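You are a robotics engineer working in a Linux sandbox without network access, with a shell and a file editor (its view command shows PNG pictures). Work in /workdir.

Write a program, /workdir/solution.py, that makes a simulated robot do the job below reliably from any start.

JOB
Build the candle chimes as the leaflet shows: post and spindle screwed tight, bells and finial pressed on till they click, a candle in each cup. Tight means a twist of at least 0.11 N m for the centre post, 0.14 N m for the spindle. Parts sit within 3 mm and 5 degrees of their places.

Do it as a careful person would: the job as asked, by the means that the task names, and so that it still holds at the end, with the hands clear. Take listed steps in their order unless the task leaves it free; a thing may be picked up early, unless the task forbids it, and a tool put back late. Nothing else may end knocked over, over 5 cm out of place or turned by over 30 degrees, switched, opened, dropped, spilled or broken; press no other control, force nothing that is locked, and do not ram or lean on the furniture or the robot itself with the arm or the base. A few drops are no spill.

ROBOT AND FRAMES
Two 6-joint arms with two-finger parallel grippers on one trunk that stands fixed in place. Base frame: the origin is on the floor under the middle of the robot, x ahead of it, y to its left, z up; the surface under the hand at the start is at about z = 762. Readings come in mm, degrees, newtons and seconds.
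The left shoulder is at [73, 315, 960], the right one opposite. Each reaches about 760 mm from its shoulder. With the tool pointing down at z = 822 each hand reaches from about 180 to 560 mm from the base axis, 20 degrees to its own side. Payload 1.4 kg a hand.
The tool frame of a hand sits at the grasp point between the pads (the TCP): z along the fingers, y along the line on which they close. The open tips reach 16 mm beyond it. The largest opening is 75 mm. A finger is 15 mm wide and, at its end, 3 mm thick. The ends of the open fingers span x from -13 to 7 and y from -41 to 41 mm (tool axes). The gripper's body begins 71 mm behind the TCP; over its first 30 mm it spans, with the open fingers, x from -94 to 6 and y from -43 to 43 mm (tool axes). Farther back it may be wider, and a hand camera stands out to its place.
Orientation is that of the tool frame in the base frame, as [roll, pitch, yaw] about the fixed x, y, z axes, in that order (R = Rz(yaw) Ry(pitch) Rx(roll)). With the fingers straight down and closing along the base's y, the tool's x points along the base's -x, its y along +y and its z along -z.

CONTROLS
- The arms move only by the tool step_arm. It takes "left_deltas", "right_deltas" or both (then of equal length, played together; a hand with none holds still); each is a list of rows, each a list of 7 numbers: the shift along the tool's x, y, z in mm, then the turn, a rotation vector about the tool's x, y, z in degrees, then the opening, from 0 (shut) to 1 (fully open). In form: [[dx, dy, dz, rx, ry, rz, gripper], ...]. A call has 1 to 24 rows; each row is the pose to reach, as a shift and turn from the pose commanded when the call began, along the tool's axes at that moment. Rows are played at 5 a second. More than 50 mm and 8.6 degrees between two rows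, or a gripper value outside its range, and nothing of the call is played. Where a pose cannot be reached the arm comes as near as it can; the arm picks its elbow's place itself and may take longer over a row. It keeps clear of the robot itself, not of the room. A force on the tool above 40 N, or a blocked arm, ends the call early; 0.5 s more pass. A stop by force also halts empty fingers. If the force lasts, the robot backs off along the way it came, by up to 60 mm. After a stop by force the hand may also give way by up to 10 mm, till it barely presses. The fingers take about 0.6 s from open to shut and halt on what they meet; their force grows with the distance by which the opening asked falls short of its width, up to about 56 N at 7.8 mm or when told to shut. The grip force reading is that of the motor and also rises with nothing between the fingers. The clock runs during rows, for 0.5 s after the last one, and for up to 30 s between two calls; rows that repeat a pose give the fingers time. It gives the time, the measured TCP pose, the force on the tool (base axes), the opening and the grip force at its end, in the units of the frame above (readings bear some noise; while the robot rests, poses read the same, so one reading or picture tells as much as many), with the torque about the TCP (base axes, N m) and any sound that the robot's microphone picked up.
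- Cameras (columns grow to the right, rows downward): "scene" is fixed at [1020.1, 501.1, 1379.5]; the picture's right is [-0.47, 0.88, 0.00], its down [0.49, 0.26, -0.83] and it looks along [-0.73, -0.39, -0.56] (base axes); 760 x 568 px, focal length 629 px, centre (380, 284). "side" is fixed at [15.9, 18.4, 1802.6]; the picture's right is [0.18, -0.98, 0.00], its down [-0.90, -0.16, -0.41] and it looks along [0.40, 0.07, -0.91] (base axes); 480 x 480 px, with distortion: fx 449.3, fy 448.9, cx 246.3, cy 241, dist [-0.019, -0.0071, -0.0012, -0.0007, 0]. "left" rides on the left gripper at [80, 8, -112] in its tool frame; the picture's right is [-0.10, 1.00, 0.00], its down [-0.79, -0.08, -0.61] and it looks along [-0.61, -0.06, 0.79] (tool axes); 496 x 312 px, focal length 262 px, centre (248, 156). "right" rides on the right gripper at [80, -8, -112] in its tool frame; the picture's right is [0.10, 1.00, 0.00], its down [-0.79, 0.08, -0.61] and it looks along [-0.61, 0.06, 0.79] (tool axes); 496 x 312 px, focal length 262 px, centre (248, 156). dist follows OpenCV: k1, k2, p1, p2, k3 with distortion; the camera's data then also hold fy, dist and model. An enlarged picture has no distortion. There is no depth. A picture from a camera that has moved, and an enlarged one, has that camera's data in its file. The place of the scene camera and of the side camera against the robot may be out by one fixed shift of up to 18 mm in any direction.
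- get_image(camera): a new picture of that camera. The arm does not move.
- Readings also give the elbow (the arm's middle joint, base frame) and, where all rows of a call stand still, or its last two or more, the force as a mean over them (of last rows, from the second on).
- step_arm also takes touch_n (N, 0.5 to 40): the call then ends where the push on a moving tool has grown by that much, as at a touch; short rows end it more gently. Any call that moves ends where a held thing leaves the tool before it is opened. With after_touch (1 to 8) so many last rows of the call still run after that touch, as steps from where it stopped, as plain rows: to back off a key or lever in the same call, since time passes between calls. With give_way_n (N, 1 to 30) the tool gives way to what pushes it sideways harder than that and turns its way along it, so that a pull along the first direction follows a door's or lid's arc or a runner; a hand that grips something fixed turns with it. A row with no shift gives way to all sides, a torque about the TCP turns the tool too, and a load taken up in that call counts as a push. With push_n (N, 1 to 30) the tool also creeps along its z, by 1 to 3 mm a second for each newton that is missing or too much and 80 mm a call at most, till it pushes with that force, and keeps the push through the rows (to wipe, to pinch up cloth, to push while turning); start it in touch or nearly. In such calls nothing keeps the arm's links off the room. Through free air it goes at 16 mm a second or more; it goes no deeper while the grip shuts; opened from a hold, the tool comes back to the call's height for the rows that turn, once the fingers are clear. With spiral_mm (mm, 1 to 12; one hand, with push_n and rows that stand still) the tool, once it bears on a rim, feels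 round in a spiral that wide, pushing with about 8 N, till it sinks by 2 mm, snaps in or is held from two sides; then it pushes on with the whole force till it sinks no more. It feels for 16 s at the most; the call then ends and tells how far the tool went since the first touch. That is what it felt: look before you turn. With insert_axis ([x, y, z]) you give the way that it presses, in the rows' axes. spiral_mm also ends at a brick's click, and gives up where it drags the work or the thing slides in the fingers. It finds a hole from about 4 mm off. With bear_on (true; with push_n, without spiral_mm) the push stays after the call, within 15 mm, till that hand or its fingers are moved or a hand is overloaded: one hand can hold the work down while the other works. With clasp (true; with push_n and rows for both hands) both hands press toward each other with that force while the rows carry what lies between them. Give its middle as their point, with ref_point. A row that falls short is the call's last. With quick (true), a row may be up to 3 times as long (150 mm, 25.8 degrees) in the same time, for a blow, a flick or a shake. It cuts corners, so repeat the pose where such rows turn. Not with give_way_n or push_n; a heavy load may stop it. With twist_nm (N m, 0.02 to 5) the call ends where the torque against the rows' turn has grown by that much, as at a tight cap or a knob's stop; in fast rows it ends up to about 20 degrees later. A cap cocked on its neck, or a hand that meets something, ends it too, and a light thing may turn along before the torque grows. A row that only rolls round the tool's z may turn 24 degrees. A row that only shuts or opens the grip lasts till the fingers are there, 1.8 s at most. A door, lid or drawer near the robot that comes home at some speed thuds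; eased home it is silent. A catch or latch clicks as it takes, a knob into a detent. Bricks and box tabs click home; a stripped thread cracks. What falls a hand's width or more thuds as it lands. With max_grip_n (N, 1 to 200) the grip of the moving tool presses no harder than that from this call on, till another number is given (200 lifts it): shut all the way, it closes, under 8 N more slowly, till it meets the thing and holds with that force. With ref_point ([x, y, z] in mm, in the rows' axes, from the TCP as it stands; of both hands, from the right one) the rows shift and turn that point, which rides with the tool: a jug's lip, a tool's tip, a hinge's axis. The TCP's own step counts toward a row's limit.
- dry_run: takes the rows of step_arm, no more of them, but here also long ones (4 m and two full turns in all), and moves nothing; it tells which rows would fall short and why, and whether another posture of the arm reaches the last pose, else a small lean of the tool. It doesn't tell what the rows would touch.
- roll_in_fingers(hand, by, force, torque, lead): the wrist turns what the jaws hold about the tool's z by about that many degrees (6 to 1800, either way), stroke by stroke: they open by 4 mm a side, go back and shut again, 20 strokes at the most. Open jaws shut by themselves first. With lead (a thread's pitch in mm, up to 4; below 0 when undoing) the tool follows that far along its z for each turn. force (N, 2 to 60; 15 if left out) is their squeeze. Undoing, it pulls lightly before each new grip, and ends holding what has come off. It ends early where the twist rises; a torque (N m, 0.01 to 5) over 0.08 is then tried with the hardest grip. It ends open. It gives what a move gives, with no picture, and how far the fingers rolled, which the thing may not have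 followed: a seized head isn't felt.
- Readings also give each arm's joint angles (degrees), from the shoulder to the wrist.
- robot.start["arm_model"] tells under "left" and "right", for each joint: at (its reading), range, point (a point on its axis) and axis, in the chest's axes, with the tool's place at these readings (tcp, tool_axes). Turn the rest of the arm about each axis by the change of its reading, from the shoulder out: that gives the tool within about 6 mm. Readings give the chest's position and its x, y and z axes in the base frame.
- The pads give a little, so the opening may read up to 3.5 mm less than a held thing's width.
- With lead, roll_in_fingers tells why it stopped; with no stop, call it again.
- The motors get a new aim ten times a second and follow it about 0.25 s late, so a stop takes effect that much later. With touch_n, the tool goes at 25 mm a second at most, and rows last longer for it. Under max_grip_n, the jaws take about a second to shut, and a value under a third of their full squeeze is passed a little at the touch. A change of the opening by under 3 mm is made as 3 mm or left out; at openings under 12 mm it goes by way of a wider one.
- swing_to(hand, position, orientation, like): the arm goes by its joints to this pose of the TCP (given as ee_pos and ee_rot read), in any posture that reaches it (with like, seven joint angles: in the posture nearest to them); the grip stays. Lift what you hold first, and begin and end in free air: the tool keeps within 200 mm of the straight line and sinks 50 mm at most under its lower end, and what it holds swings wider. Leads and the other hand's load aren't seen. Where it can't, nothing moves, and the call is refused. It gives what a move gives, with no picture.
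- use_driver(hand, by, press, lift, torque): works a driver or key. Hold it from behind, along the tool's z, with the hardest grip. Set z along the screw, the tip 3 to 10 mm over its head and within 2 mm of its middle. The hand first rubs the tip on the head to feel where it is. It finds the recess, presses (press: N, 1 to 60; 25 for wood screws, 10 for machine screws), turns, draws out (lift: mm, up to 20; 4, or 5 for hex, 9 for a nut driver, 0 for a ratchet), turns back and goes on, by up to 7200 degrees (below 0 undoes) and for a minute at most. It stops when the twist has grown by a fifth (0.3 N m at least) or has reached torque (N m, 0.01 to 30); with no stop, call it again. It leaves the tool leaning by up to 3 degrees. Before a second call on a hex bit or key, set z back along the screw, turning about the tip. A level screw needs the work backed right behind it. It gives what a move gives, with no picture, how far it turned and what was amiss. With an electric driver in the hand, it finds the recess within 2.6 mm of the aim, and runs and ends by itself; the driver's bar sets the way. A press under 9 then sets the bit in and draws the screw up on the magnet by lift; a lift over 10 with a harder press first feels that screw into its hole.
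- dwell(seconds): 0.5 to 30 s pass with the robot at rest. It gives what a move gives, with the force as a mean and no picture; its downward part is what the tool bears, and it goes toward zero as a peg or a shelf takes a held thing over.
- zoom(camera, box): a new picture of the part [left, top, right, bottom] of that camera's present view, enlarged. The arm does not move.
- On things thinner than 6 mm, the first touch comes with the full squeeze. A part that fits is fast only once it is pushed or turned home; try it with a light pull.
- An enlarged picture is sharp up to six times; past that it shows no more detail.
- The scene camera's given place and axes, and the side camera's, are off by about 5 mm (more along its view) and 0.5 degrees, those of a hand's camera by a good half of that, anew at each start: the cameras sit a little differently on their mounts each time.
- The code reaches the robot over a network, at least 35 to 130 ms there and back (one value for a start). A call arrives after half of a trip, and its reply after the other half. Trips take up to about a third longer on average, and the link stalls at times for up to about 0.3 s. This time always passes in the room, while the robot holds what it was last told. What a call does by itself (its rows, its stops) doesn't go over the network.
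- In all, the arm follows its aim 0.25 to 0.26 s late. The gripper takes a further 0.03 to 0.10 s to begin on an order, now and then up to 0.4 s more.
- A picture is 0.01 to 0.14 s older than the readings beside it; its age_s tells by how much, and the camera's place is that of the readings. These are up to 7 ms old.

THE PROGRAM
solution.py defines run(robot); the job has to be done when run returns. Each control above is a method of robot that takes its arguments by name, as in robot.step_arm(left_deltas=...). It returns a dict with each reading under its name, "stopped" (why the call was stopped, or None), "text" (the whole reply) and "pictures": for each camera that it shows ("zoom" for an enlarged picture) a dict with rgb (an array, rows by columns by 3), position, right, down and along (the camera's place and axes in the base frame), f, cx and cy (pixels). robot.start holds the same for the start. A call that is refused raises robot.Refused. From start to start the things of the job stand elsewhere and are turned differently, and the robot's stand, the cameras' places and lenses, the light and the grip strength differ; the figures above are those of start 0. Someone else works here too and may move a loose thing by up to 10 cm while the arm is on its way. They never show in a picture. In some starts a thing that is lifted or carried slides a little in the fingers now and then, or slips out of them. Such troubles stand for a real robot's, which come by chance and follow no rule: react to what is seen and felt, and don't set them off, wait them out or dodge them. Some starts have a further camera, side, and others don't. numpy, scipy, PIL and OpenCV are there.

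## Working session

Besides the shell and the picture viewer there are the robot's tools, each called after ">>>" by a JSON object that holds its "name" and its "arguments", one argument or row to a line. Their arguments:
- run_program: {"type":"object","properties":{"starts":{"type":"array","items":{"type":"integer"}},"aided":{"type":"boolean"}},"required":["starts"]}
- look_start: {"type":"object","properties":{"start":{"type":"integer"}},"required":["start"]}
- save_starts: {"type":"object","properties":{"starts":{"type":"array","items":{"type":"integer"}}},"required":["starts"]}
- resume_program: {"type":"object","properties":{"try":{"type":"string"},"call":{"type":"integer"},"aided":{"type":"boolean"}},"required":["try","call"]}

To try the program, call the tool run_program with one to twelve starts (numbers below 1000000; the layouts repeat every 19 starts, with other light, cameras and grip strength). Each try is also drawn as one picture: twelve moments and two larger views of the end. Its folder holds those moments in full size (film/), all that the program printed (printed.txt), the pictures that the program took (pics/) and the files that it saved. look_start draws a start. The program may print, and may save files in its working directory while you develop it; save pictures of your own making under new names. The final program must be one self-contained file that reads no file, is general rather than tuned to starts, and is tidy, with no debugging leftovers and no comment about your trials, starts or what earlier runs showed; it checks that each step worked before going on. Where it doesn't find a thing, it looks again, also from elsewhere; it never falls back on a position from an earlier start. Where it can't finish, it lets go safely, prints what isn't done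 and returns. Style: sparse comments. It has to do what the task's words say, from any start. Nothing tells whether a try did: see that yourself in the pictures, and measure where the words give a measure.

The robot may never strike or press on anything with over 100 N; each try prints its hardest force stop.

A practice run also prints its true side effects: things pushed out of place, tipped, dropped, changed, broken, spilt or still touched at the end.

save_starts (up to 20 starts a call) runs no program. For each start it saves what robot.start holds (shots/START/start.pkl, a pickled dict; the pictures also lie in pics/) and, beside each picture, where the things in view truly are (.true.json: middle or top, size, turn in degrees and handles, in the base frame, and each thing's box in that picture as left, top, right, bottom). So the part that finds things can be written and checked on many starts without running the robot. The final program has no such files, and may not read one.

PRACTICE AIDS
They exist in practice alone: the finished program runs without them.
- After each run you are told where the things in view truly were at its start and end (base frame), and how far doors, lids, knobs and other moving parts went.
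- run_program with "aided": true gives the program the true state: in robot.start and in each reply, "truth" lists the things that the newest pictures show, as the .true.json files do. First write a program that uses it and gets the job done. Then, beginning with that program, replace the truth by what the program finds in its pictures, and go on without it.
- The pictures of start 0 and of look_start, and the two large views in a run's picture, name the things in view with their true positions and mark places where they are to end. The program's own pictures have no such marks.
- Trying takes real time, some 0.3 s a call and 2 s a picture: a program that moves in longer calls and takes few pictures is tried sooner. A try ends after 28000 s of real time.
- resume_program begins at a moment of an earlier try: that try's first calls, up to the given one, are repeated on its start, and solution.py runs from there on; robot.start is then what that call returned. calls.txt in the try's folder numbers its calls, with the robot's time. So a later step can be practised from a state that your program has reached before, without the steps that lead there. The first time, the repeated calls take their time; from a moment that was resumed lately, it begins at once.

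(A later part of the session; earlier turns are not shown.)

View /tmp/sc0.png

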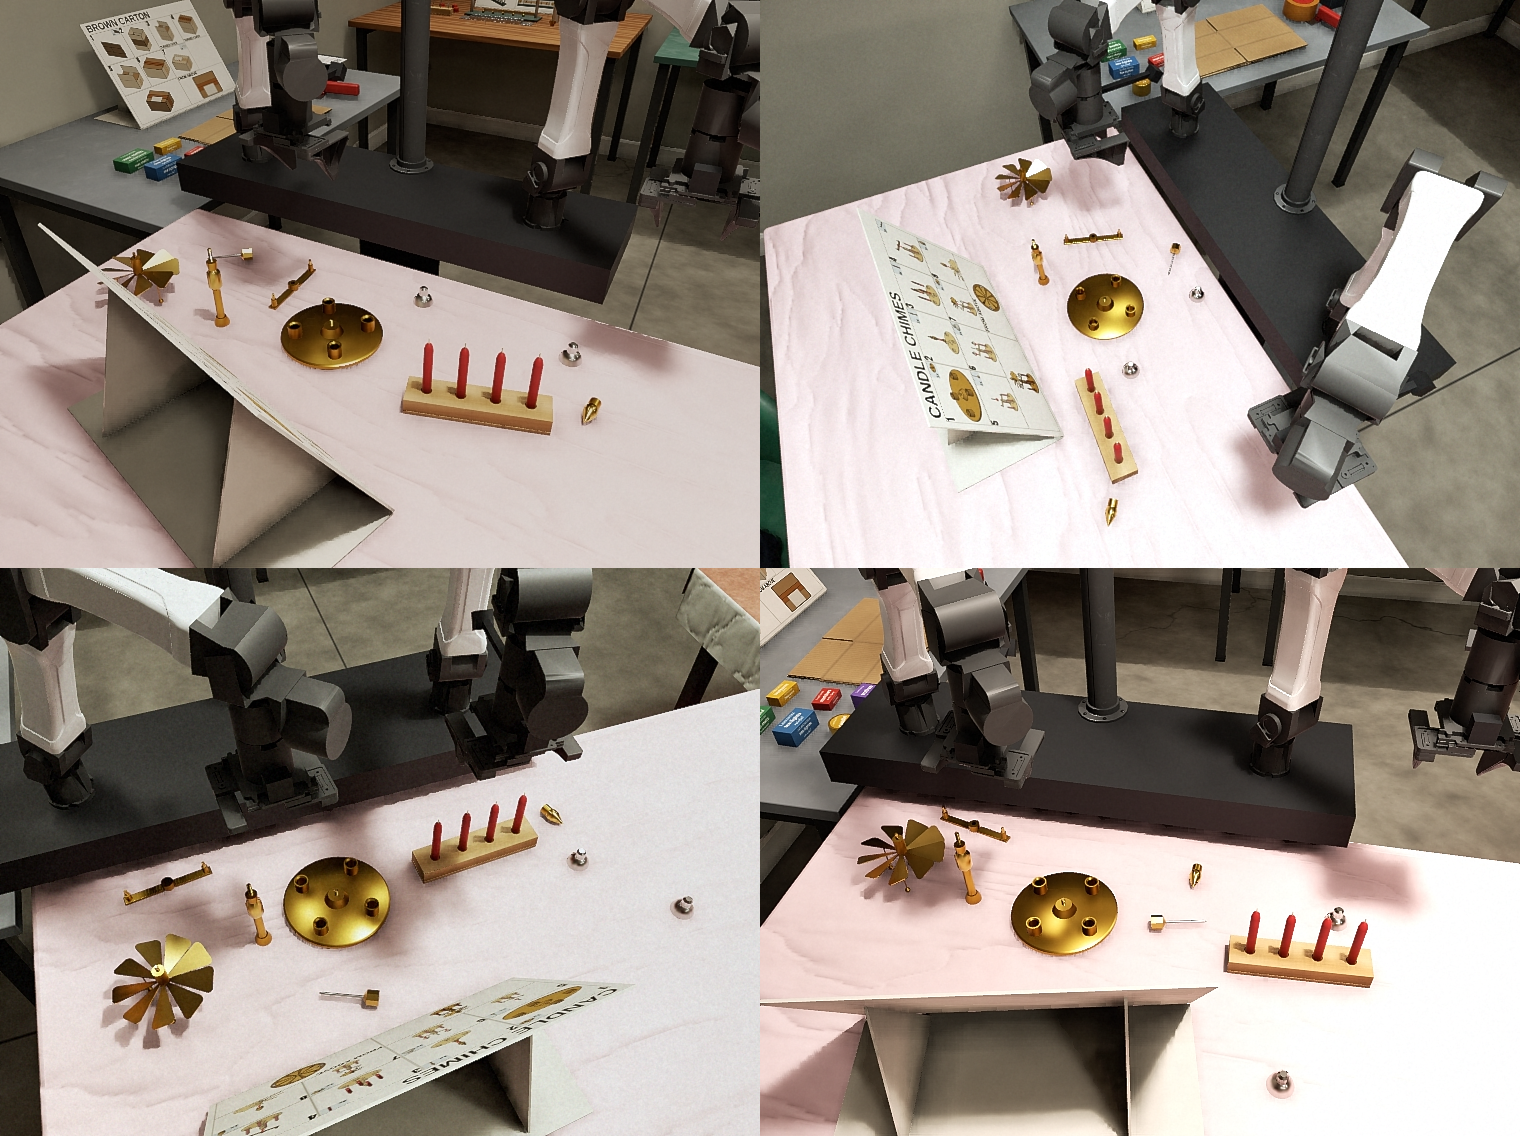

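View /tmp/sc1.png

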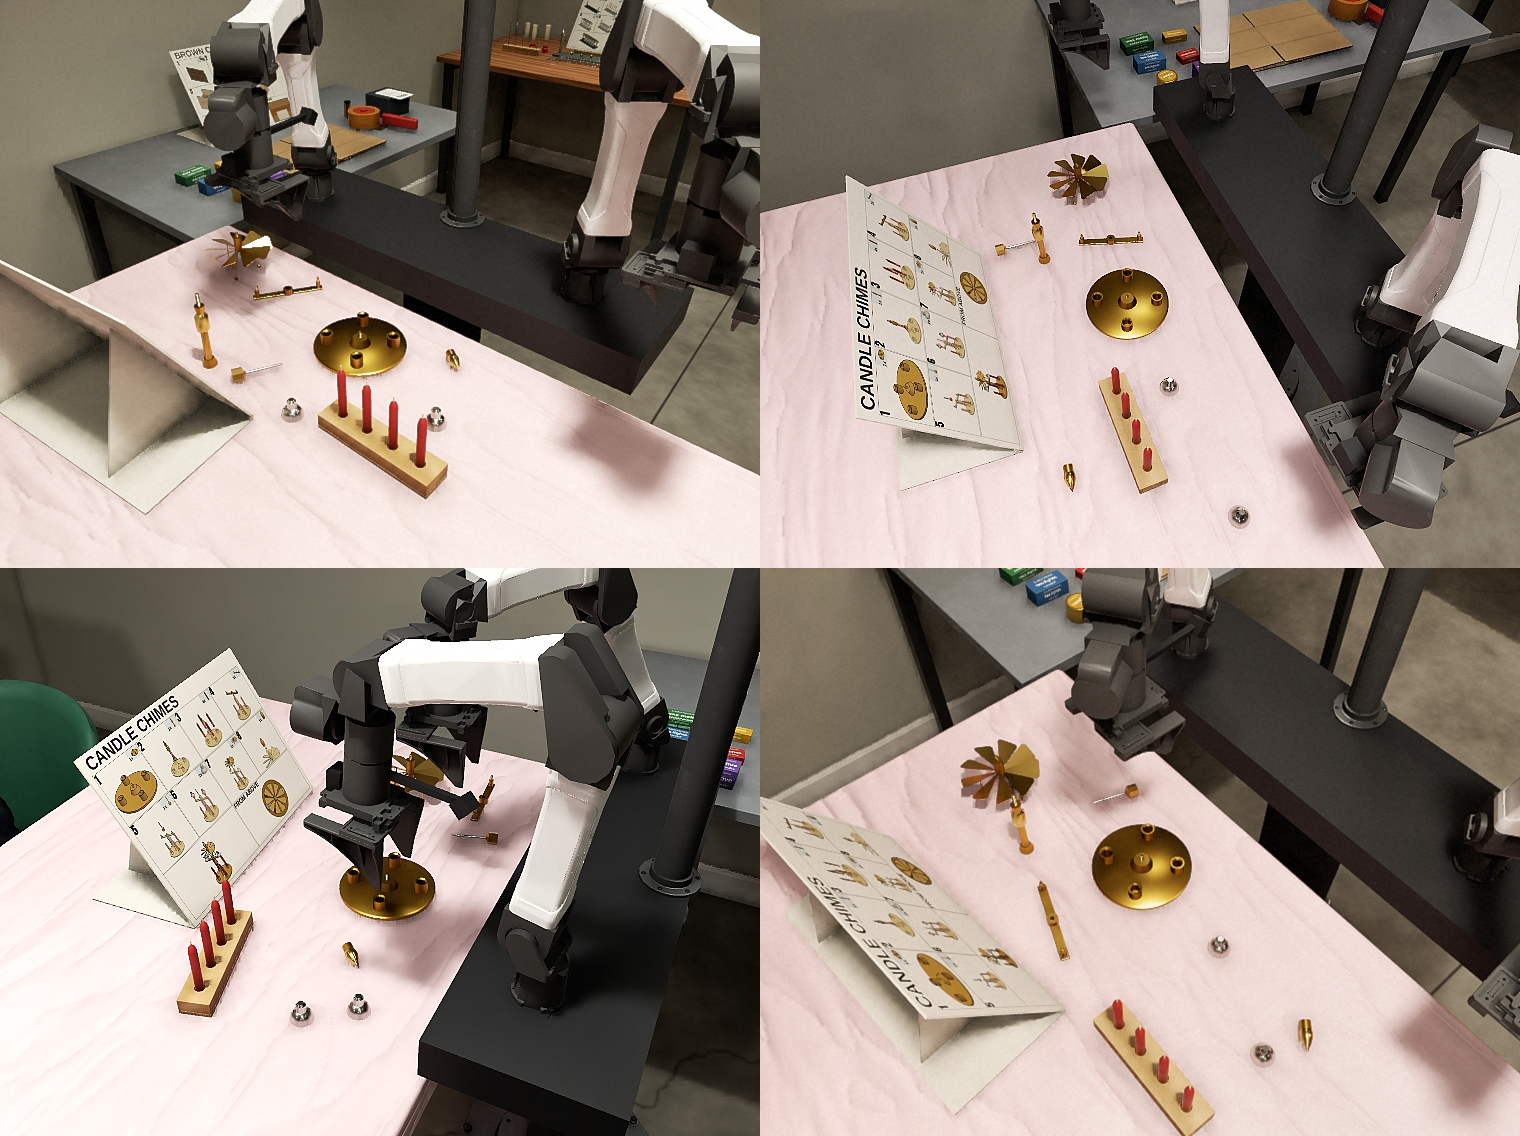

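View /tmp/sc2.png

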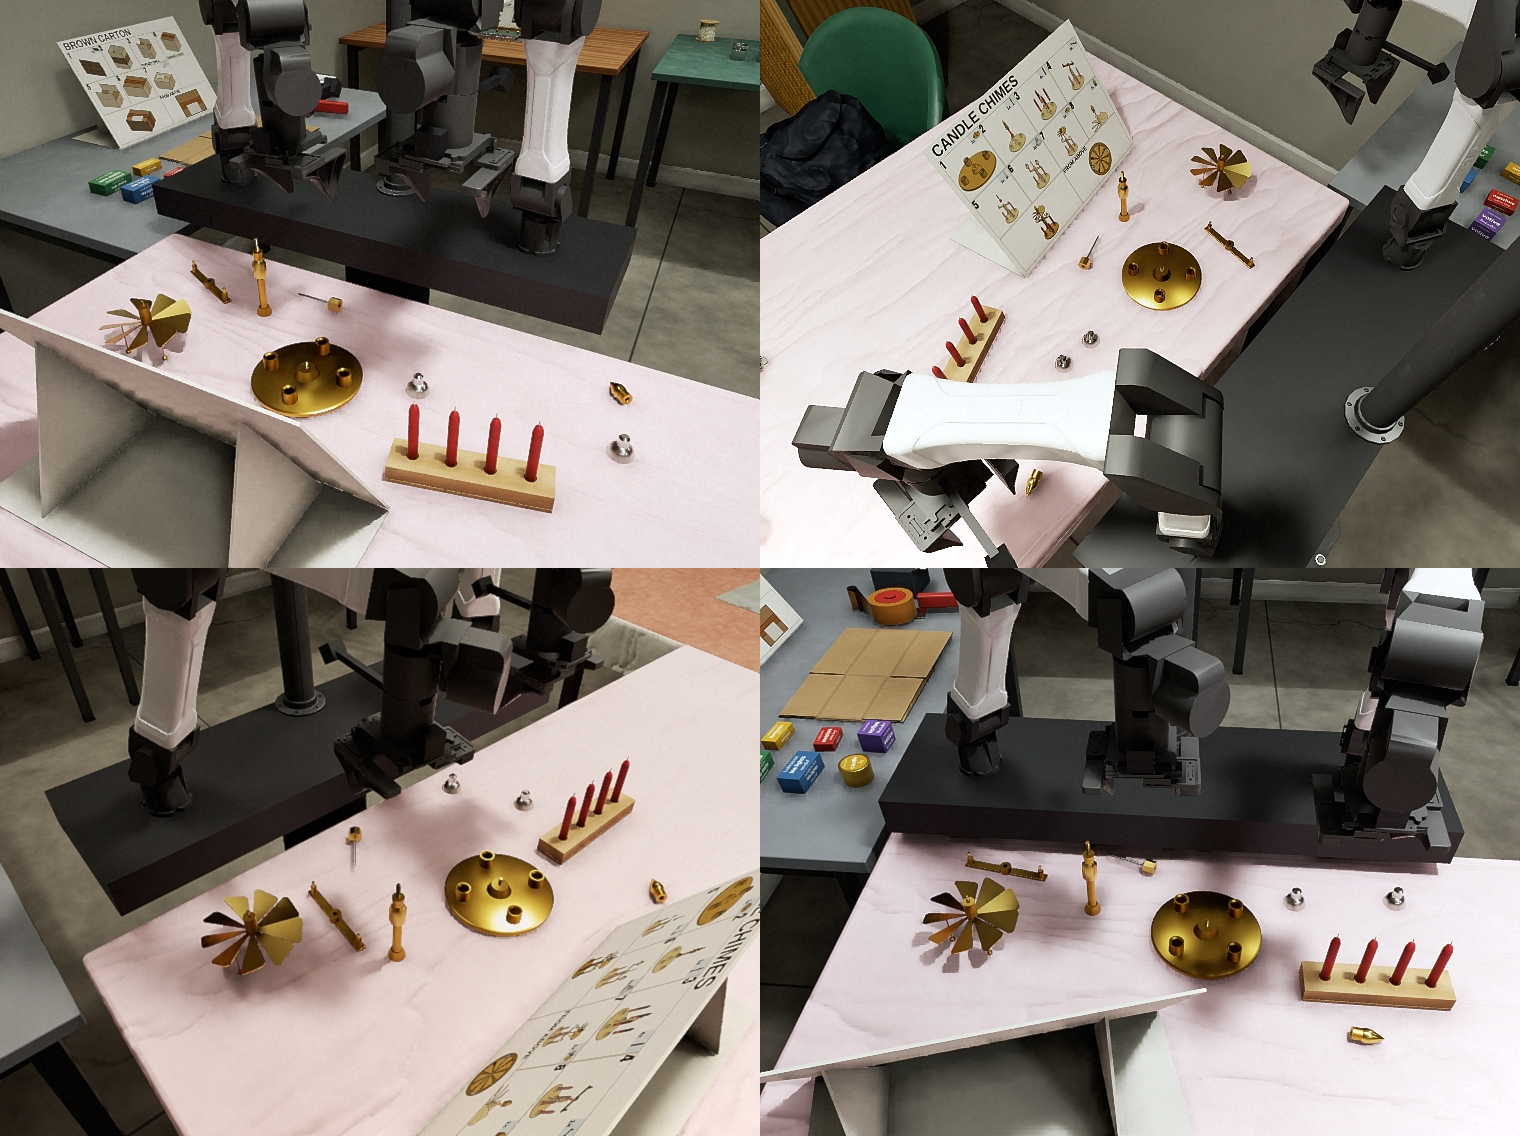

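View /tmp/sc3.png

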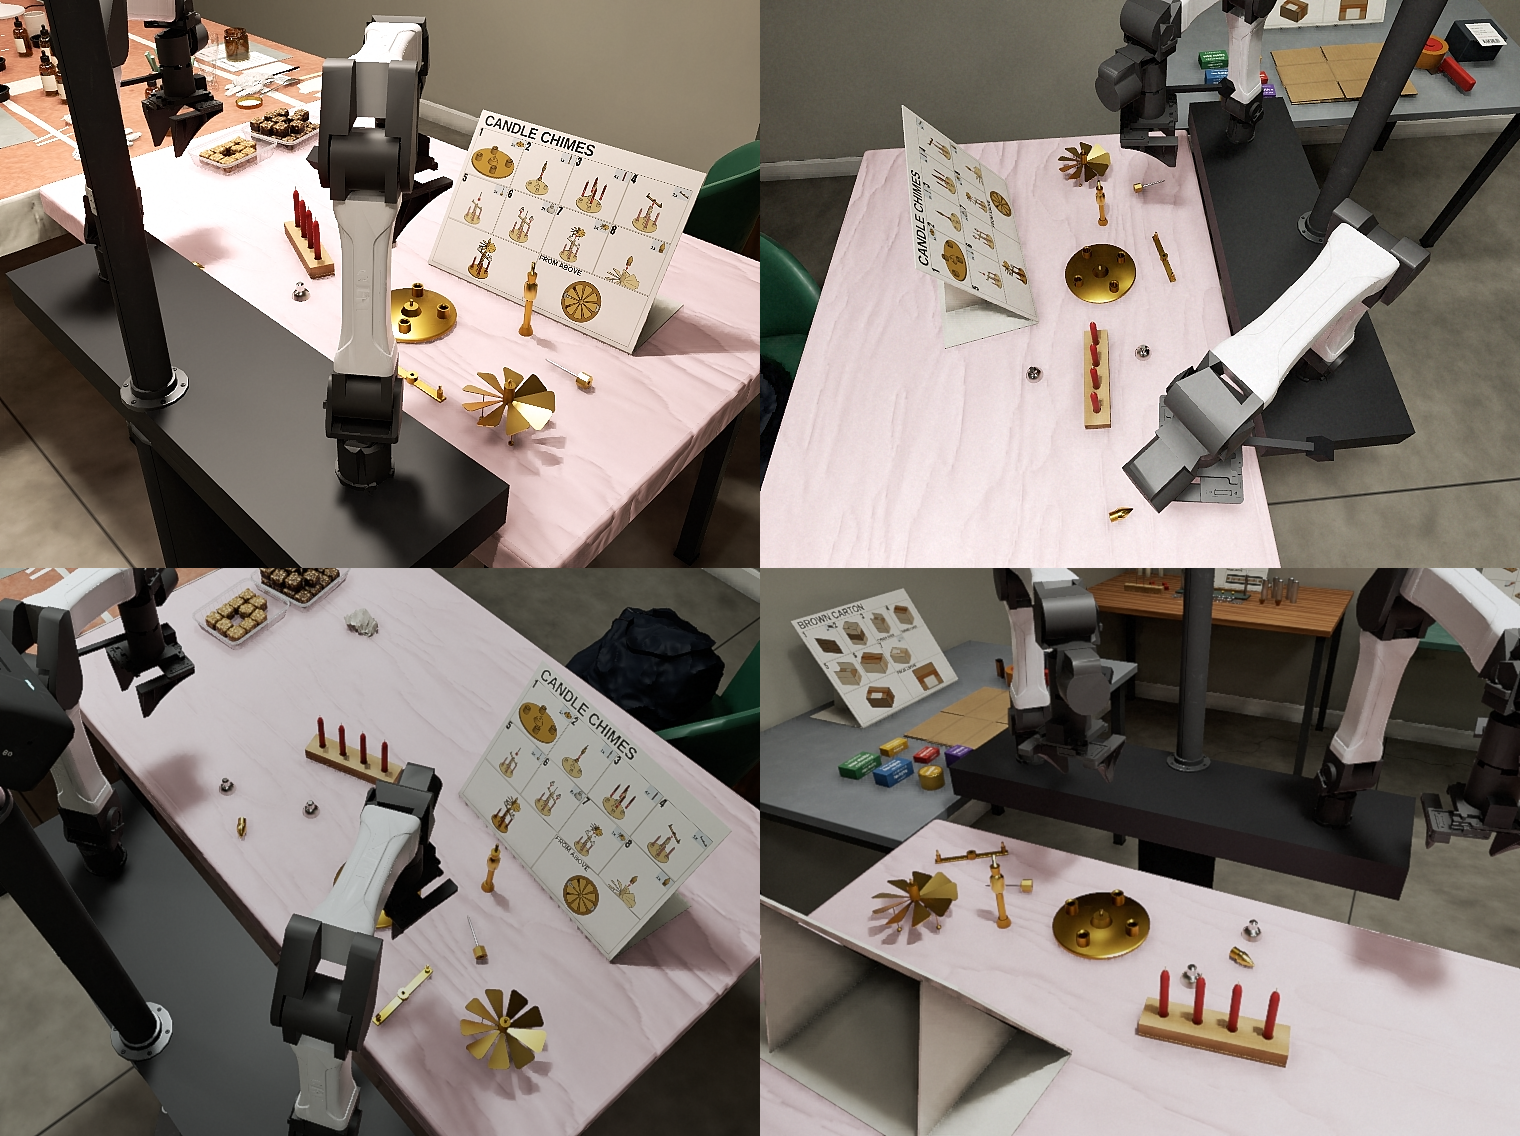

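View /tmp/sc4.png

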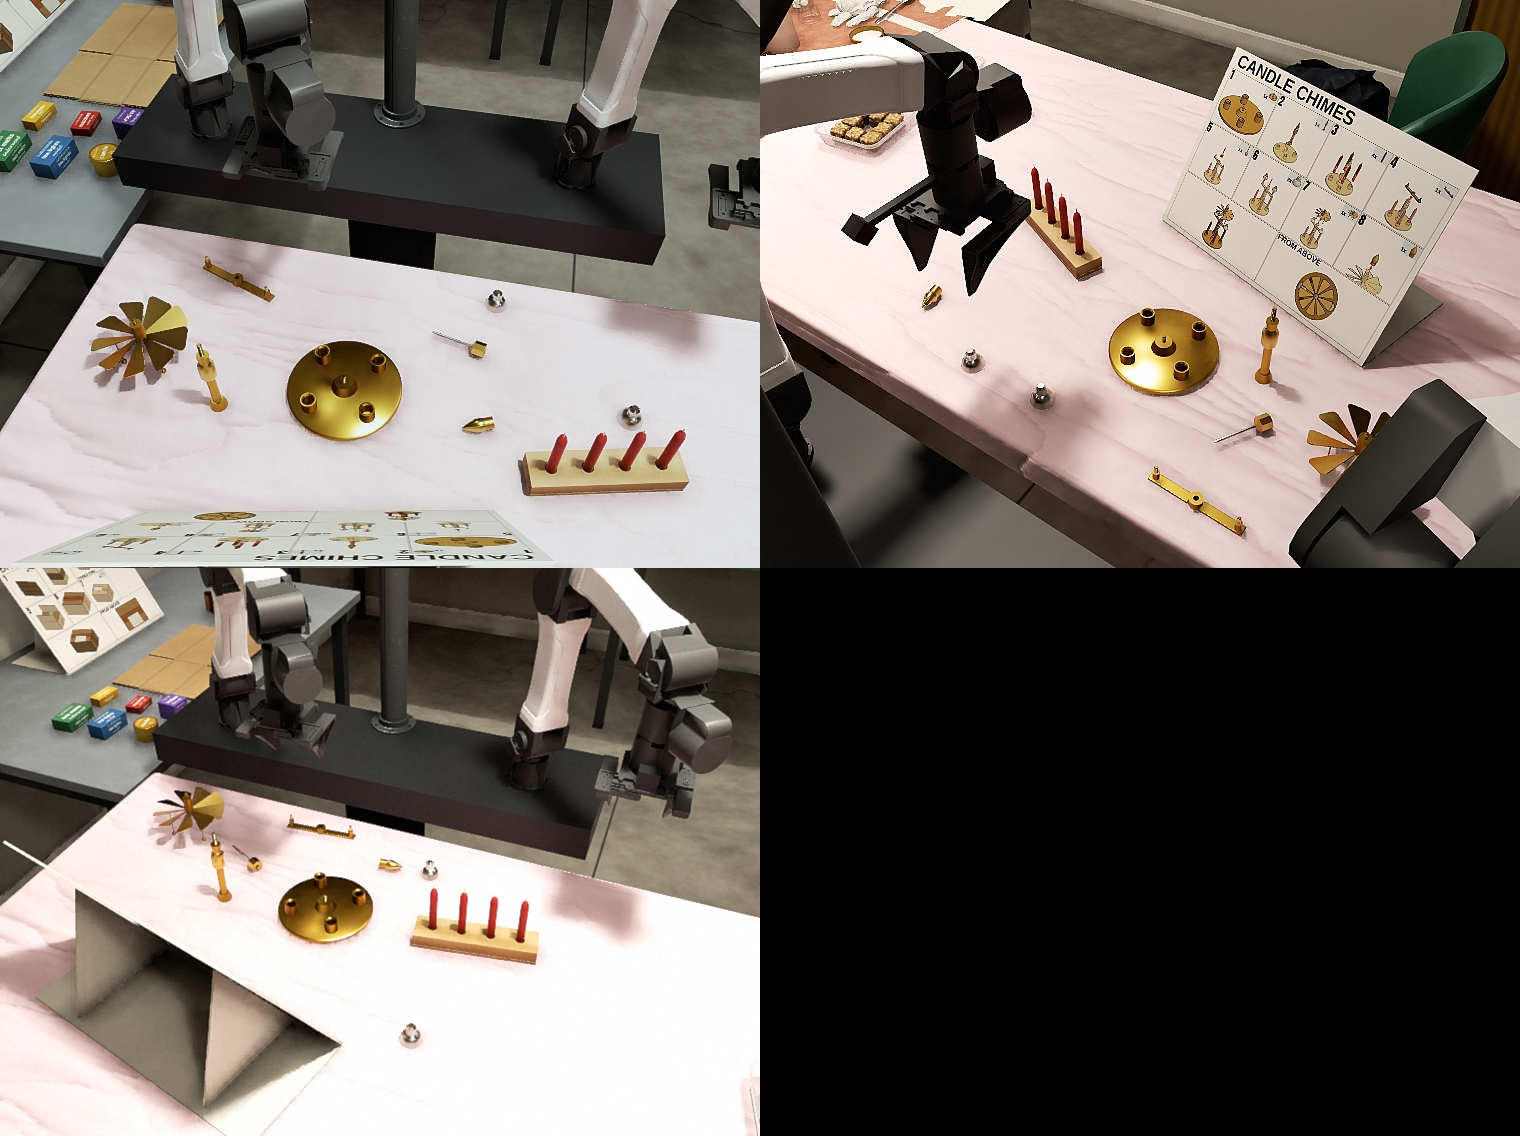

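```bash
cd /workdir; cat > solution.py <<'E'
import numpy as np, time, pickle
def run(robot):
    st=robot.start
    out=[]
    for cam in ('scene','side'):
        P=st['pictures'][cam]
        H,W=P['rgb'].shape[:2]
        for o in st['truth']:
            if o['name'] in('chime base','bell arm','vane wheel','centre post','spindle','bell','flame finial','candle rack'):
                d=np.array(o['centre'])-P['position']; z=d@P['along']
                u=P['cx']+P['f']*(d@P['right'])/z; v=P['cy']+P['f']*(d@P['down'])/z
                h=max(H/12,max(o['size'])*0.62*P['f']/z); w=h*W/H
                if not(0<u<W and 0<v<H): continue
                u=min(max(u,w),W-w); v=min(max(v,h),H-h)
                t=time.time()
                r=robot.zoom(camera=cam,box=[u-w,v-h,u+w,v+h])
                print(robot._n,cam,o['name'],time.time()-t)
    if abs(st['pictures']['scene']['position'][0]+368)<5:
        for b in ([450,110,577,205],[550,130,677,225],[440,190,567,285],[540,220,667,315],[600,160,727,255]):
            robot.zoom(camera='scene',box=b)
    t=time.time()
    r=robot.step_arm(left_deltas=[[0,0,-5*i,0,0,0,1] for i in range(1,11)])
    print(time.time()-t, r['text'], r['pictures'].keys(), r.keys())
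    t=time.time()
    r=robot.dwell(seconds=20)
    print(time.time()-t, r['text'])
    t=time.time()
    r=robot.dry_run(left_deltas=[[-300,0,0,0,0,0,1]])
    print(time.time()-t, r['text'], r.keys())
    t=time.time()
    r=robot.zoom(camera='left',box=[200,100,300,200])
    print(time.time()-t, r['text'], r.keys(), r['pictures']['zoom']['rgb'].shape)
E
```

```text
(no output)
```

>>> {"name": "run_program", "arguments": {
  "starts": [12,4,10,17],
  "aided": true
}}

```text
start 12: the program ran to its end; ended at 25 s after 27 calls; force stops 0; side effects: none; picture: runs/003_start12/film.png
truly, at the start (base frame, mm): chime base middle [415.0, -23.0, 779.0], turned 168.0 degrees; chime candle middle [448.0, 330.0, 818.0], turned -112.0 degrees; chime candle middle [430.0, 288.0, 818.0], turned -112.0 degrees; chime candle middle [413.0, 247.0, 818.0], turned -112.0 degrees; chime candle middle [396.0, 205.0, 818.0], turned -112.0 degrees; bell arm middle [295.0, -145.0, 775.0], turned -90.0 degrees; vane wheel middle [318.0, -309.0, 806.0], turned -8.0 degrees; centre post middle [520.0, -188.0, 830.0], turned -91.0 degrees; spindle middle [473.0, -301.0, 773.0], turned 60.0 degrees; bell middle [316.0, 157.0, 777.0], turned -70.0 degrees; bell middle [558.0, 181.0, 777.0], turned 99.0 degrees; flame finial middle [226.0, 365.0, 771.0], turned -52.0 degrees; candle rack middle [422.0, 268.0, 775.0], turned -112.0 degrees; flapjack middle [523.0, 694.0, 779.0], turned -171.0 degrees; flapjack middle [556.0, 700.0, 779.0], turned -171.0 degrees; leaflet middle [669.0, -126.0, 895.0], turned -86.0 degrees
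truly, at the end (base frame, mm): chime base middle [415.0, -23.0, 779.0], turned 168.0 degrees; chime candle middle [448.0, 330.0, 818.0], turned -112.0 degrees; chime candle middle [430.0, 288.0, 818.0], turned -112.0 degrees; chime candle middle [413.0, 247.0, 818.0], turned -112.0 degrees; chime candle middle [396.0, 205.0, 818.0], turned -112.0 degrees; bell arm middle [295.0, -145.0, 775.0], turned -90.0 degrees; vane wheel middle [318.0, -309.0, 806.0], turned -8.0 degrees; centre post middle [520.0, -188.0, 830.0], turned -91.0 degrees; spindle middle [473.0, -301.0, 773.0], turned 60.0 degrees; bell middle [316.0, 157.0, 777.0], turned -70.0 degrees; bell middle [558.0, 181.0, 777.0], turned 99.0 degrees; flame finial middle [226.0, 365.0, 771.0], turned -52.0 degrees; candle rack middle [422.0, 268.0, 775.0], turned -112.0 degrees; flapjack middle [523.0, 694.0, 779.0], turned -171.0 degrees; leaflet middle [669.0, -126.0, 895.0], turned -86.0 degrees
le rack 1.1129436492919922
2.5474534034729004 time_s: 4.3
left_ee_pos: [258.9, 469.1, 1029.1]
left_ee_rot: [179.2, 0.3, -179.9]
left_contact_force: [-1.3, -2.0, -3.0]
left_wrist_torque: [0.03, -0.09, -0.01]
left_opening: 75.1
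left_gripper_force: 0.1
left_joint angles: [-34.6, 5.4, 0.0, 87.7, 86.2, 90.5, -34.5]
left_elbow: [97.1, 325.1, 1223.0]
right_ee_pos: [255.7, -94.7, 1029.1]
right_ee_rot: [179.5, 0.0, -179.9]
right_contact_force: [-0.5, -0.2, 1.5]
right_wrist_torque: [0.0, -0.01, 0.01]
right_opening: 75.1
right_gripper_force: 0.0
right_joint angles: [40.4, 10.2, 0.0, 82.2, 87.2, 89.6, 40.3]
right_elbow: [111.0, -257.0, 1219.8]
left joints allow a turn about the tool's z of: [80.0, -160.0]
chest position: [-0.1, 0.1, 960.1]
chest axes: [[1.0, 0.0, 0.0], [0.0, 1.0, 0.0], [0.0, 0.0, 1.0]] dict_keys([]) dict_keys(['stopped', 'text', 'time_s', 'left_ee_pos', 'left_ee_rot', 'left_contact_force', 'left_wrist_torque', 'left_opening', 'left_gripper_force', 'left_joint angles', 'left_elbow', 'right_ee_pos', 'right_ee_rot', 'right_contact_force', 'right_wrist_torque', 'right_opening', 'right_gripper_force', 'right_joint angles', 'right_elbow', "left joints allow a turn about the tool's z of", 'chest position', 'chest axes', 'truth', 'pictures'])
15.251088619232178 time_s: 24.9
left_ee_pos: [259.7, 469.6, 1029.2]
left_ee_rot: [179.1, 0.5, -179.9]
left_contact_force: [-0.8, 0.4, -0.2]
left_mean force: [-0.89, -0.62, -0.76]
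left_wrist_torque: [-0.01, -0.03, -0.01]
left_opening: 75.1
left_gripper_force: 0.0
left_joint angles: [-34.6, 5.5, 0.0, 87.6, 86.1, 90.5, -34.5]
left_elbow: [97.0, 325.9, 1223.0]
right_ee_pos: [255.7, -94.8, 1029.1]
right_ee_rot: [179.5, 0.0, -179.9]
right_contact_force: [-1.2, 0.9, 0.9]
right_mean force: [0.03, 0.05, -0.03]
right_wrist_torque: [0.02, 0.01, 0.02]
right_opening: 75.1
right_gripper_force: 0.0
right_joint angles: [40.4, 10.2, 0.0, 82.3, 87.2, 89.6, 40.3]
right_elbow: [111.0, -257.0, 1219.8]
chest position: [-0.1, 0.1, 960.1]
chest axes: [[1.0, 0.0, 0.0], [0.0, 1.0, 0.0], [0.0, 0.0, 1.0]]
0.9653568267822266 left hand would fall short: row 1 (row 1: joint 4 at its end (1 is at the shoulder); short by 250.0 mm and 0.0 degrees; no clear posture reaches the last pose from here) dict_keys(['stopped', 'text', 'left hand would fall short', 'truth', 'pictures'])
1.2916920185089111 3.12 times; it has an f, cx and cy of its own dict_keys(['stopped', 'text', '3.12 times; it has an f, cx and cy of its own', 'truth', 'pictures']) (312, 496, 3)

start 4: the program ran to its end; ended at 24 s after 22 calls; force stops 0; side effects: none; picture: runs/003_start4/film.png
truly, at the start (base frame, mm): chime base middle [303.0, 36.0, 779.0], turned -99.0 degrees; chime candle middle [453.0, 273.0, 818.0], turned -90.0 degrees; chime candle middle [453.0, 228.0, 818.0], turned -90.0 degrees; chime candle middle [453.0, 183.0, 818.0], turned -90.0 degrees; chime candle middle [453.0, 138.0, 818.0], turned -90.0 degrees; bell arm middle [268.0, -178.0, 775.0], turned 147.0 degrees; vane wheel middle [273.0, -310.0, 806.0], turned -86.0 degrees; centre post middle [490.0, -121.0, 830.0], turned -93.0 degrees; spindle middle [458.0, -40.0, 773.0], turned 125.0 degrees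; bell middle [363.0, 233.0, 777.0], turned -156.0 degrees; bell middle [482.0, 64.0, 777.0], turned -26.0 degrees; flame finial middle [239.0, 181.0, 771.0], turned 54.0 degrees; leaflet middle [646.0, -168.0, 895.0], turned -83.0 degrees; candle rack middle [453.0, 206.0, 775.0], turned -90.0 degrees
truly, at the end (base frame, mm): chime base middle [303.0, 36.0, 779.0], turned -99.0 degrees; chime candle middle [453.0, 273.0, 818.0], turned -90.0 degrees; chime candle middle [453.0, 228.0, 818.0], turned -90.0 degrees; chime candle middle [453.0, 183.0, 818.0], turned -90.0 degrees; chime candle middle [453.0, 138.0, 818.0], turned -90.0 degrees; bell arm middle [268.0, -178.0, 775.0], turned 147.0 degrees; vane wheel middle [273.0, -310.0, 806.0], turned -86.0 degrees; centre post middle [490.0, -121.0, 830.0], turned -93.0 degrees; spindle middle [458.0, -40.0, 773.0], turned 125.0 degrees; bell middle [363.0, 233.0, 777.0], turned -156.0 degrees; bell middle [482.0, 64.0, 777.0], turned -26.0 degrees; flame finial middle [239.0, 181.0, 771.0], turned 54.0 degrees; leaflet middle [646.0, -168.0, 895.0], turned -83.0 degrees; candle rack middle [453.0, 206.0, 775.0], turned -90.0 degrees
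0.04]
left_opening: 75.1
left_gripper_force: 0.1
left_joint angles: [-38.5, 5.0, 0.0, 86.5, 87.5, 91.2, -38.4]
left_elbow: [93.9, 327.0, 1223.2]
left hand out of reach, approached as far as the arm can: row 5 (row 5: joint 4 at its end (1 is at the shoulder); short by 6.0 mm and 0.0 degrees)
right_ee_pos: [311.3, -120.6, 979.2]
right_ee_rot: [179.5, 0.2, -179.9]
right_contact_force: [-0.6, 0.7, 0.2]
right_wrist_torque: [-0.01, 0.0, -0.01]
right_opening: 75.1
right_gripper_force: 0.1
right_joint angles: [31.1, 15.8, 0.0, 86.7, 77.1, 89.7, 31.0]
right_elbow: [138.9, -253.0, 1214.0]
left joints allow a turn about the tool's z of: [80.0, -170.0]
chest position: [-0.1, 0.0, 959.9]
chest axes: [[1.0, 0.0, 0.0], [0.0, 1.0, 0.0], [0.0, 0.0, 1.0]] dict_keys([]) dict_keys(['stopped', 'text', 'time_s', 'left_ee_pos', 'left_ee_rot', 'left_contact_force', 'left_wrist_torque', 'left_opening', 'left_gripper_force', 'left_joint angles', 'left_elbow', 'left hand out of reach, approached as far as the arm can', 'right_ee_pos', 'right_ee_rot', 'right_contact_force', 'right_wrist_torque', 'right_opening', 'right_gripper_force', 'right_joint angles', 'right_elbow', "left joints allow a turn about the tool's z of", 'chest position', 'chest axes', 'truth', 'pictures'])
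14.20026159286499 time_s: 23.8
left_ee_pos: [243.9, 484.8, 1036.1]
left_ee_rot: [178.6, 0.0, -180.0]
left_contact_force: [-0.1, -0.7, 0.1]
left_mean force: [-0.04, 0.05, -0.06]
left_wrist_torque: [0.0, 0.0, 0.02]
left_opening: 75.1
left_gripper_force: 0.1
left_joint angles: [-38.4, 5.0, 0.0, 86.5, 87.6, 91.1, -38.3]
left_elbow: [93.9, 327.0, 1223.2]
right_ee_pos: [311.3, -120.6, 979.2]
right_ee_rot: [179.5, 0.1, -179.9]
right_contact_force: [0.3, 0.0, -0.1]
right_mean force: [0.12, 0.02, 0.04]
right_wrist_torque: [-0.01, 0.01, -0.01]
right_opening: 75.1
right_gripper_force: 0.0
right_joint angles: [31.1, 15.8, 0.0, 86.7, 77.1, 89.7, 31.0]
right_elbow: [138.9, -253.0, 1214.0]
chest position: [-0.1, 0.0, 959.9]
chest axes: [[1.0, 0.0, 0.0], [0.0, 1.0, 0.0], [0.0, 0.0, 1.0]]
1.1637747287750244 left hand would fall short: row 1 (row 1: joint 4 at its end (1 is at the shoulder); short by 270.0 mm and 0.0 degrees; no clear posture reaches the last pose from here) dict_keys(['stopped', 'text', 'left hand would fall short', 'truth', 'pictures'])
0.797400712966919 3.12 times; it has an f, cx and cy of its own dict_keys(['stopped', 'text', '3.12 times; it has an f, cx and cy of its own', 'truth', 'pictures']) (312, 496, 3)

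start 10: the program ran to its end; ended at 25 s after 22 calls; force stops 0; side effects: none; picture: runs/003_start10/film.png
truly, at the start (base frame, mm): chime base middle [434.0, 12.0, 779.0], turned 19.0 degrees; chime candle middle [423.0, 290.0, 818.0], turned -88.0 degrees; chime candle middle [425.0, 245.0, 818.0], turned -88.0 degrees; chime candle middle [427.0, 200.0, 818.0], turned -88.0 degrees; chime candle middle [428.0, 155.0, 818.0], turned -88.0 degrees; bell arm middle [323.0, -198.0, 775.0], turned -4.0 degrees; vane wheel middle [307.0, -314.0, 806.0], turned -70.0 degrees; centre post middle [424.0, -171.0, 830.0], turned -127.0 degrees; spindle middle [236.0, -98.0, 773.0], turned -73.0 degrees; bell middle [320.0, 193.0, 777.0], turned 92.0 degrees; bell middle [212.0, 130.0, 777.0], turned 55.0 degrees; flame finial middle [574.0, 193.0, 771.0], turned 141.0 degrees; candle rack middle [426.0, 223.0, 775.0], turned -88.0 degrees; leaflet middle [696.0, -108.0, 895.0], turned -84.0 degrees
truly, at the end (base frame, mm): chime base middle [434.0, 12.0, 779.0], turned 19.0 degrees; chime candle middle [423.0, 290.0, 818.0], turned -88.0 degrees; chime candle middle [425.0, 245.0, 818.0], turned -88.0 degrees; chime candle middle [427.0, 200.0, 818.0], turned -88.0 degrees; chime candle middle [428.0, 155.0, 818.0], turned -88.0 degrees; bell arm middle [323.0, -198.0, 775.0], turned -4.0 degrees; vane wheel middle [307.0, -314.0, 806.0], turned -70.0 degrees; centre post middle [424.0, -171.0, 830.0], turned -127.0 degrees; spindle middle [236.0, -98.0, 773.0], turned -73.0 degrees; bell middle [320.0, 193.0, 777.0], turned 92.0 degrees; bell middle [212.0, 130.0, 777.0], turned 55.0 degrees; flame finial middle [574.0, 193.0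, 771.0], turned 141.0 degrees; candle rack middle [426.0, 223.0, 775.0], turned -88.0 degrees; leaflet middle [696.0, -108.0, 895.0], turned -84.0 degrees
side candle rack 1.1084723472595215
2.412899971008301 time_s: 4.6
left_ee_pos: [296.0, 156.7, 1029.0]
left_ee_rot: [179.9, 0.5, 179.9]
left_contact_force: [-1.9, 0.9, -1.4]
left_wrist_torque: [-0.04, -0.01, -0.01]
left_opening: 75.0
left_gripper_force: 0.1
left_joint angles: [27.3, 10.0, 0.0, 82.5, 87.2, 90.3, 27.2]
left_elbow: [118.2, 269.9, 1220.0]
right_ee_pos: [318.1, -108.6, 979.6]
right_ee_rot: [179.3, 1.0, -180.0]
right_contact_force: [0.0, 0.3, 0.3]
right_wrist_torque: [0.0, 0.03, 0.02]
right_opening: 75.0
right_gripper_force: 0.0
right_joint angles: [32.3, 17.8, 0.0, 83.9, 77.1, 89.9, 32.3]
right_elbow: [144.9, -245.9, 1210.8]
left joints allow a turn about the tool's z of: [150.0, -90.0]
chest position: [-0.0, 0.2, 960.2]
chest axes: [[1.0, 0.0, 0.0], [0.0, 1.0, 0.0], [0.0, 0.0, 1.0]] dict_keys([]) dict_keys(['stopped', 'text', 'time_s', 'left_ee_pos', 'left_ee_rot', 'left_contact_force', 'left_wrist_torque', 'left_opening', 'left_gripper_force', 'left_joint angles', 'left_elbow', 'right_ee_pos', 'right_ee_rot', 'right_contact_force', 'right_wrist_torque', 'right_opening', 'right_gripper_force', 'right_joint angles', 'right_elbow', "left joints allow a turn about the tool's z of", 'chest position', 'chest axes', 'truth', 'pictures'])
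14.679908990859985 time_s: 25.2
left_ee_pos: [296.4, 156.5, 1029.2]
left_ee_rot: [179.9, 0.6, 179.9]
left_contact_force: [-1.0, -0.8, -0.3]
left_mean force: [-1.04, 0.58, -0.82]
left_wrist_torque: [-0.03, -0.02, 0.01]
left_opening: 75.0
left_gripper_force: 0.1
left_joint angles: [27.3, 10.0, 0.0, 82.4, 87.2, 90.3, 27.2]
left_elbow: [119.0, 270.1, 1220.0]
right_ee_pos: [318.1, -108.6, 979.6]
right_ee_rot: [179.3, 0.9, -180.0]
right_contact_force: [0.6, 0.1, 0.8]
right_mean force: [0.09, 0.08, 0.0]
right_wrist_torque: [0.03, -0.01, 0.01]
right_opening: 75.0
right_gripper_force: 0.0
right_joint angles: [32.3, 17.8, 0.0, 83.9, 77.1, 89.9, 32.3]
right_elbow: [144.9, -245.9, 1210.8]
chest position: [-0.0, 0.2, 960.2]
chest axes: [[1.0, 0.0, 0.0], [0.0, 1.0, 0.0], [0.0, 0.0, 1.0]]
1.1429293155670166 left hand would fall short: row 1 (row 1: joint 4 at its end (1 is at the shoulder); short by 280.0 mm and 0.0 degrees; no clear posture reaches the last pose from here) dict_keys(['stopped', 'text', 'left hand would fall short', 'truth', 'pictures'])
0.5313489437103271 3.12 times; it has an f, cx and cy of its own dict_keys(['stopped', 'text', '3.12 times; it has an f, cx and cy of its own', 'truth', 'pictures']) (312, 496, 3)

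start 17: the program ran to its end; ended at 26 s after 22 calls; force stops 0; side effects: none; picture: runs/003_start17/film.png
truly, at the start (base frame, mm): chime base middle [499.0, 72.0, 779.0], turned -167.0 degrees; chime candle middle [633.0, 403.0, 818.0], turned -113.0 degrees; chime candle middle [616.0, 362.0, 818.0], turned -113.0 degrees; chime candle middle [598.0, 320.0, 818.0], turned -113.0 degrees; chime candle middle [581.0, 279.0, 818.0], turned -113.0 degrees; bell arm middle [318.0, -89.0, 775.0], turned -92.0 degrees; vane wheel middle [459.0, -231.0, 806.0], turned -15.0 degrees; centre post middle [534.0, -68.0, 830.0], turned -108.0 degrees; spindle middle [433.0, -88.0, 773.0], turned 125.0 degrees; bell middle [333.0, 282.0, 777.0], turned -17.0 degrees; bell middle [339.0, 162.0, 777.0], turned -90.0 degrees; flame finial middle [390.0, 419.0, 771.0], turned -171.0 degrees; candle rack middle [607.0, 341.0, 775.0], turned -113.0 degrees
truly, at the end (base frame, mm): chime base middle [499.0, 72.0, 779.0], turned -167.0 degrees; chime candle middle [633.0, 403.0, 818.0], turned -113.0 degrees; chime candle middle [616.0, 362.0, 818.0], turned -113.0 degrees; chime candle middle [598.0, 320.0, 818.0], turned -113.0 degrees; chime candle middle [581.0, 279.0, 818.0], turned -113.0 degrees; bell arm middle [318.0, -89.0, 775.0], turned -92.0 degrees; vane wheel middle [459.0, -231.0, 806.0], turned -15.0 degrees; centre post middle [534.0, -68.0, 830.0], turned -108.0 degrees; spindle middle [433.0, -88.0, 773.0], turned 125.0 degrees; bell middle [333.0, 282.0, 777.0], turned -17.0 degrees; bell middle [339.0, 162.0, 777.0], turned -90.0 degrees; flame finial middle [390.0, 419.0, 771.0], turned -171.0 degrees; candle rack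 middle [607.0, 341.0, 775.0], turned -113.0 degrees
andle rack 1.1632771492004395
2.325197219848633 time_s: 4.8
left_ee_pos: [302.6, 252.8, 1028.1]
left_ee_rot: [-179.6, 0.3, -179.9]
left_contact_force: [-1.5, 0.1, -1.7]
left_wrist_torque: [-0.01, -0.05, 0.01]
left_opening: 74.9
left_gripper_force: 0.0
left_joint angles: [9.2, 4.5, 0.0, 88.9, 86.2, 89.7, 9.2]
left_elbow: [100.0, 292.9, 1223.0]
right_ee_pos: [290.1, -417.4, 976.5]
right_ee_rot: [-179.2, -0.3, 179.8]
right_contact_force: [0.4, 0.4, 0.3]
right_wrist_torque: [0.0, 0.02, -0.01]
right_opening: 74.9
right_gripper_force: 0.1
right_joint angles: [-22.7, 5.6, 0.0, 99.5, 74.8, 90.9, -22.5]
right_elbow: [102.2, -318.0, 1223.0]
left joints allow a turn about the tool's z of: [130.0, -110.0]
chest position: [-0.1, 0.1, 960.0]
chest axes: [[1.0, 0.0, 0.0], [0.0, 1.0, 0.0], [0.0, 0.0, 1.0]] dict_keys([]) dict_keys(['stopped', 'text', 'time_s', 'left_ee_pos', 'left_ee_rot', 'left_contact_force', 'left_wrist_torque', 'left_opening', 'left_gripper_force', 'left_joint angles', 'left_elbow', 'right_ee_pos', 'right_ee_rot', 'right_contact_force', 'right_wrist_torque', 'right_opening', 'right_gripper_force', 'right_joint angles', 'right_elbow', "left joints allow a turn about the tool's z of", 'chest position', 'chest axes', 'truth', 'pictures'])
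15.228989362716675 time_s: 25.4
left_ee_pos: [303.3, 252.8, 1028.9]
left_ee_rot: [-179.6, 0.4, -179.9]
left_contact_force: [-1.0, -0.3, -0.6]
left_mean force: [-0.91, 0.14, -0.58]
left_wrist_torque: [-0.01, -0.01, 0.02]
left_opening: 74.9
left_gripper_force: 0.1
left_joint angles: [9.2, 4.6, 0.0, 88.6, 86.3, 89.7, 9.2]
left_elbow: [101.0, 293.0, 1222.9]
right_ee_pos: [290.1, -417.4, 976.5]
right_ee_rot: [-179.2, -0.3, 179.8]
right_contact_force: [0.4, 0.1, -0.2]
right_mean force: [0.05, 0.05, 0.02]
right_wrist_torque: [-0.01, -0.01, -0.01]
right_opening: 74.9
right_gripper_force: 0.1
right_joint angles: [-22.7, 5.6, 0.0, 99.5, 74.8, 90.9, -22.5]
right_elbow: [102.2, -318.0, 1223.0]
chest position: [-0.1, 0.1, 960.0]
chest axes: [[1.0, 0.0, 0.0], [0.0, 1.0, 0.0], [0.0, 0.0, 1.0]]
1.149712085723877 left hand would fall short: row 1 (row 1: joint 4 at its end (1 is at the shoulder); short by 260.0 mm and 0.0 degrees; no clear posture reaches the last pose from here) dict_keys(['stopped', 'text', 'left hand would fall short', 'truth', 'pictures'])
0.6727948188781738 3.12 times; it has an f, cx and cy of its own dict_keys(['stopped', 'text', '3.12 times; it has an f, cx and cy of its own', 'truth', 'pictures']) (312, 496, 3)
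```

```bash
cd /workdir; ls runs; cat runs/*start12/printed.txt; cat runs/*start4/printed.txt | head -20
```

```text
002_start0
003_start10
003_start12
003_start17
003_start4
2 scene chime base 1.5647962093353271
3 scene bell arm 1.0500824451446533
4 scene vane wheel 1.0465033054351807
5 scene centre post 0.9949018955230713
6 scene spindle 1.4001073837280273
7 scene bell 1.4600896835327148
8 scene bell 2.113213062286377
9 scene flame finial 1.4703693389892578
10 scene candle rack 2.0482053756713867
11 side chime base 1.0175511837005615
12 side bell arm 1.0521419048309326
13 side vane wheel 1.2238411903381348
14 side centre post 1.1023285388946533
15 side spindle 1.2410426139831543
16 side bell 1.1331145763397217
17 side bell 0.7646450996398926
18 side flame finial 0.8532924652099609
19 side candle rack 1.1129436492919922
2.5474534034729004 time_s: 4.3
left_ee_pos: [258.9, 469.1, 1029.1]
left_ee_rot: [179.2, 0.3, -179.9]
left_contact_force: [-1.3, -2.0, -3.0]
left_wrist_torque: [0.03, -0.09, -0.01]
left_opening: 75.1
left_gripper_force: 0.1
left_joint angles: [-34.6, 5.4, 0.0, 87.7, 86.2, 90.5, -34.5]
left_elbow: [97.1, 325.1, 1223.0]
right_ee_pos: [255.7, -94.7, 1029.1]
right_ee_rot: [179.5, 0.0, -179.9]
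right_contact_force: [-0.5, -0.2, 1.5]
right_wrist_torque: [0.0, -0.01, 0.01]
right_opening: 75.1
right_gripper_force: 0.0
right_joint angles: [40.4, 10.2, 0.0, 82.2, 87.2, 89.6, 40.3]
right_elbow: [111.0, -257.0, 1219.8]
left joints allow a turn about the tool's z of: [80.0, -160.0]
chest position: [-0.1, 0.1, 960.1]
chest axes: [[1.0, 0.0, 0.0], [0.0, 1.0, 0.0], [0.0, 0.0, 1.0]] dict_keys([]) dict_keys(['stopped', 'text', 'time_s', 'left_ee_pos', 'left_ee_rot', 'left_contact_force', 'left_wrist_torque', 'left_opening', 'left_gripper_force', 'left_joint angles', 'left_elbow', 'right_ee_pos', 'right_ee_rot', 'right_contact_force', 'right_wrist_torque', 'right_opening', 'right_gripper_force', 'right_joint angles', 'right_elbow', "left joints allow a turn about the tool's z of", 'chest position', 'chest axes', 'truth', 'pictures'])
15.251088619232178 time_s: 24.9
left_ee_pos: [259.7, 469.6, 1029.2]
left_ee_rot: [179.1, 0.5, -179.9]
left_contact_force: [-0.8, 0.4, -0.2]
left_mean force: [-0.89, -0.62, -0.76]
left_wrist_torque: [-0.01, -0.03, -0.01]
left_opening: 75.1
left_gripper_force: 0.0
left_joint angles: [-34.6, 5.5, 0.0, 87.6, 86.1, 90.5, -34.5]
left_elbow: [97.0, 325.9, 1223.0]
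right_ee_pos: [255.7, -94.8, 1029.1]
right_ee_rot: [179.5, 0.0, -179.9]
right_contact_force: [-1.2, 0.9, 0.9]
right_mean force: [0.03, 0.05, -0.03]
right_wrist_torque: [0.02, 0.01, 0.02]
right_opening: 75.1
right_gripper_force: 0.0
right_joint angles: [40.4, 10.2, 0.0, 82.3, 87.2, 89.6, 40.3]
right_elbow: [111.0, -257.0, 1219.8]
chest position: [-0.1, 0.1, 960.1]
chest axes: [[1.0, 0.0, 0.0], [0.0, 1.0, 0.0], [0.0, 0.0, 1.0]]
0.9653568267822266 left hand would fall short: row 1 (row 1: joint 4 at its end (1 is at the shoulder); short by 250.0 mm and 0.0 degrees; no clear posture reaches the last pose from here) dict_keys(['stopped', 'text', 'left hand would fall short', 'truth', 'pictures'])
1.2916920185089111 3.12 times; it has an f, cx and cy of its own dict_keys(['stopped', 'text', '3.12 times; it has an f, cx and cy of its own', 'truth', 'pictures']) (312, 496, 3)
2 scene chime base 1.7386860847473145
3 scene bell arm 1.5101473331451416
4 scene vane wheel 1.411329984664917
5 scene centre post 1.2872858047485352
6 scene spindle 1.5500428676605225
7 scene bell 1.541698694229126
8 scene bell 2.1031641960144043
9 scene flame finial 1.5558416843414307
10 scene candle rack 2.2174017429351807
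11 side chime base 2.0490784645080566
12 side bell arm 1.0770444869995117
13 side vane wheel 0.9124481678009033
14 side centre post 1.284677267074585
15 side spindle 1.1356616020202637
16 side bell 1.3641033172607422
17 side bell 1.1688604354858398
18 side flame finial 1.0978734493255615
19 side candle rack 1.1265454292297363
1.4945363998413086 time_s: 3.2
left_ee_pos: [243.4, 485.3, 1036.2]
```

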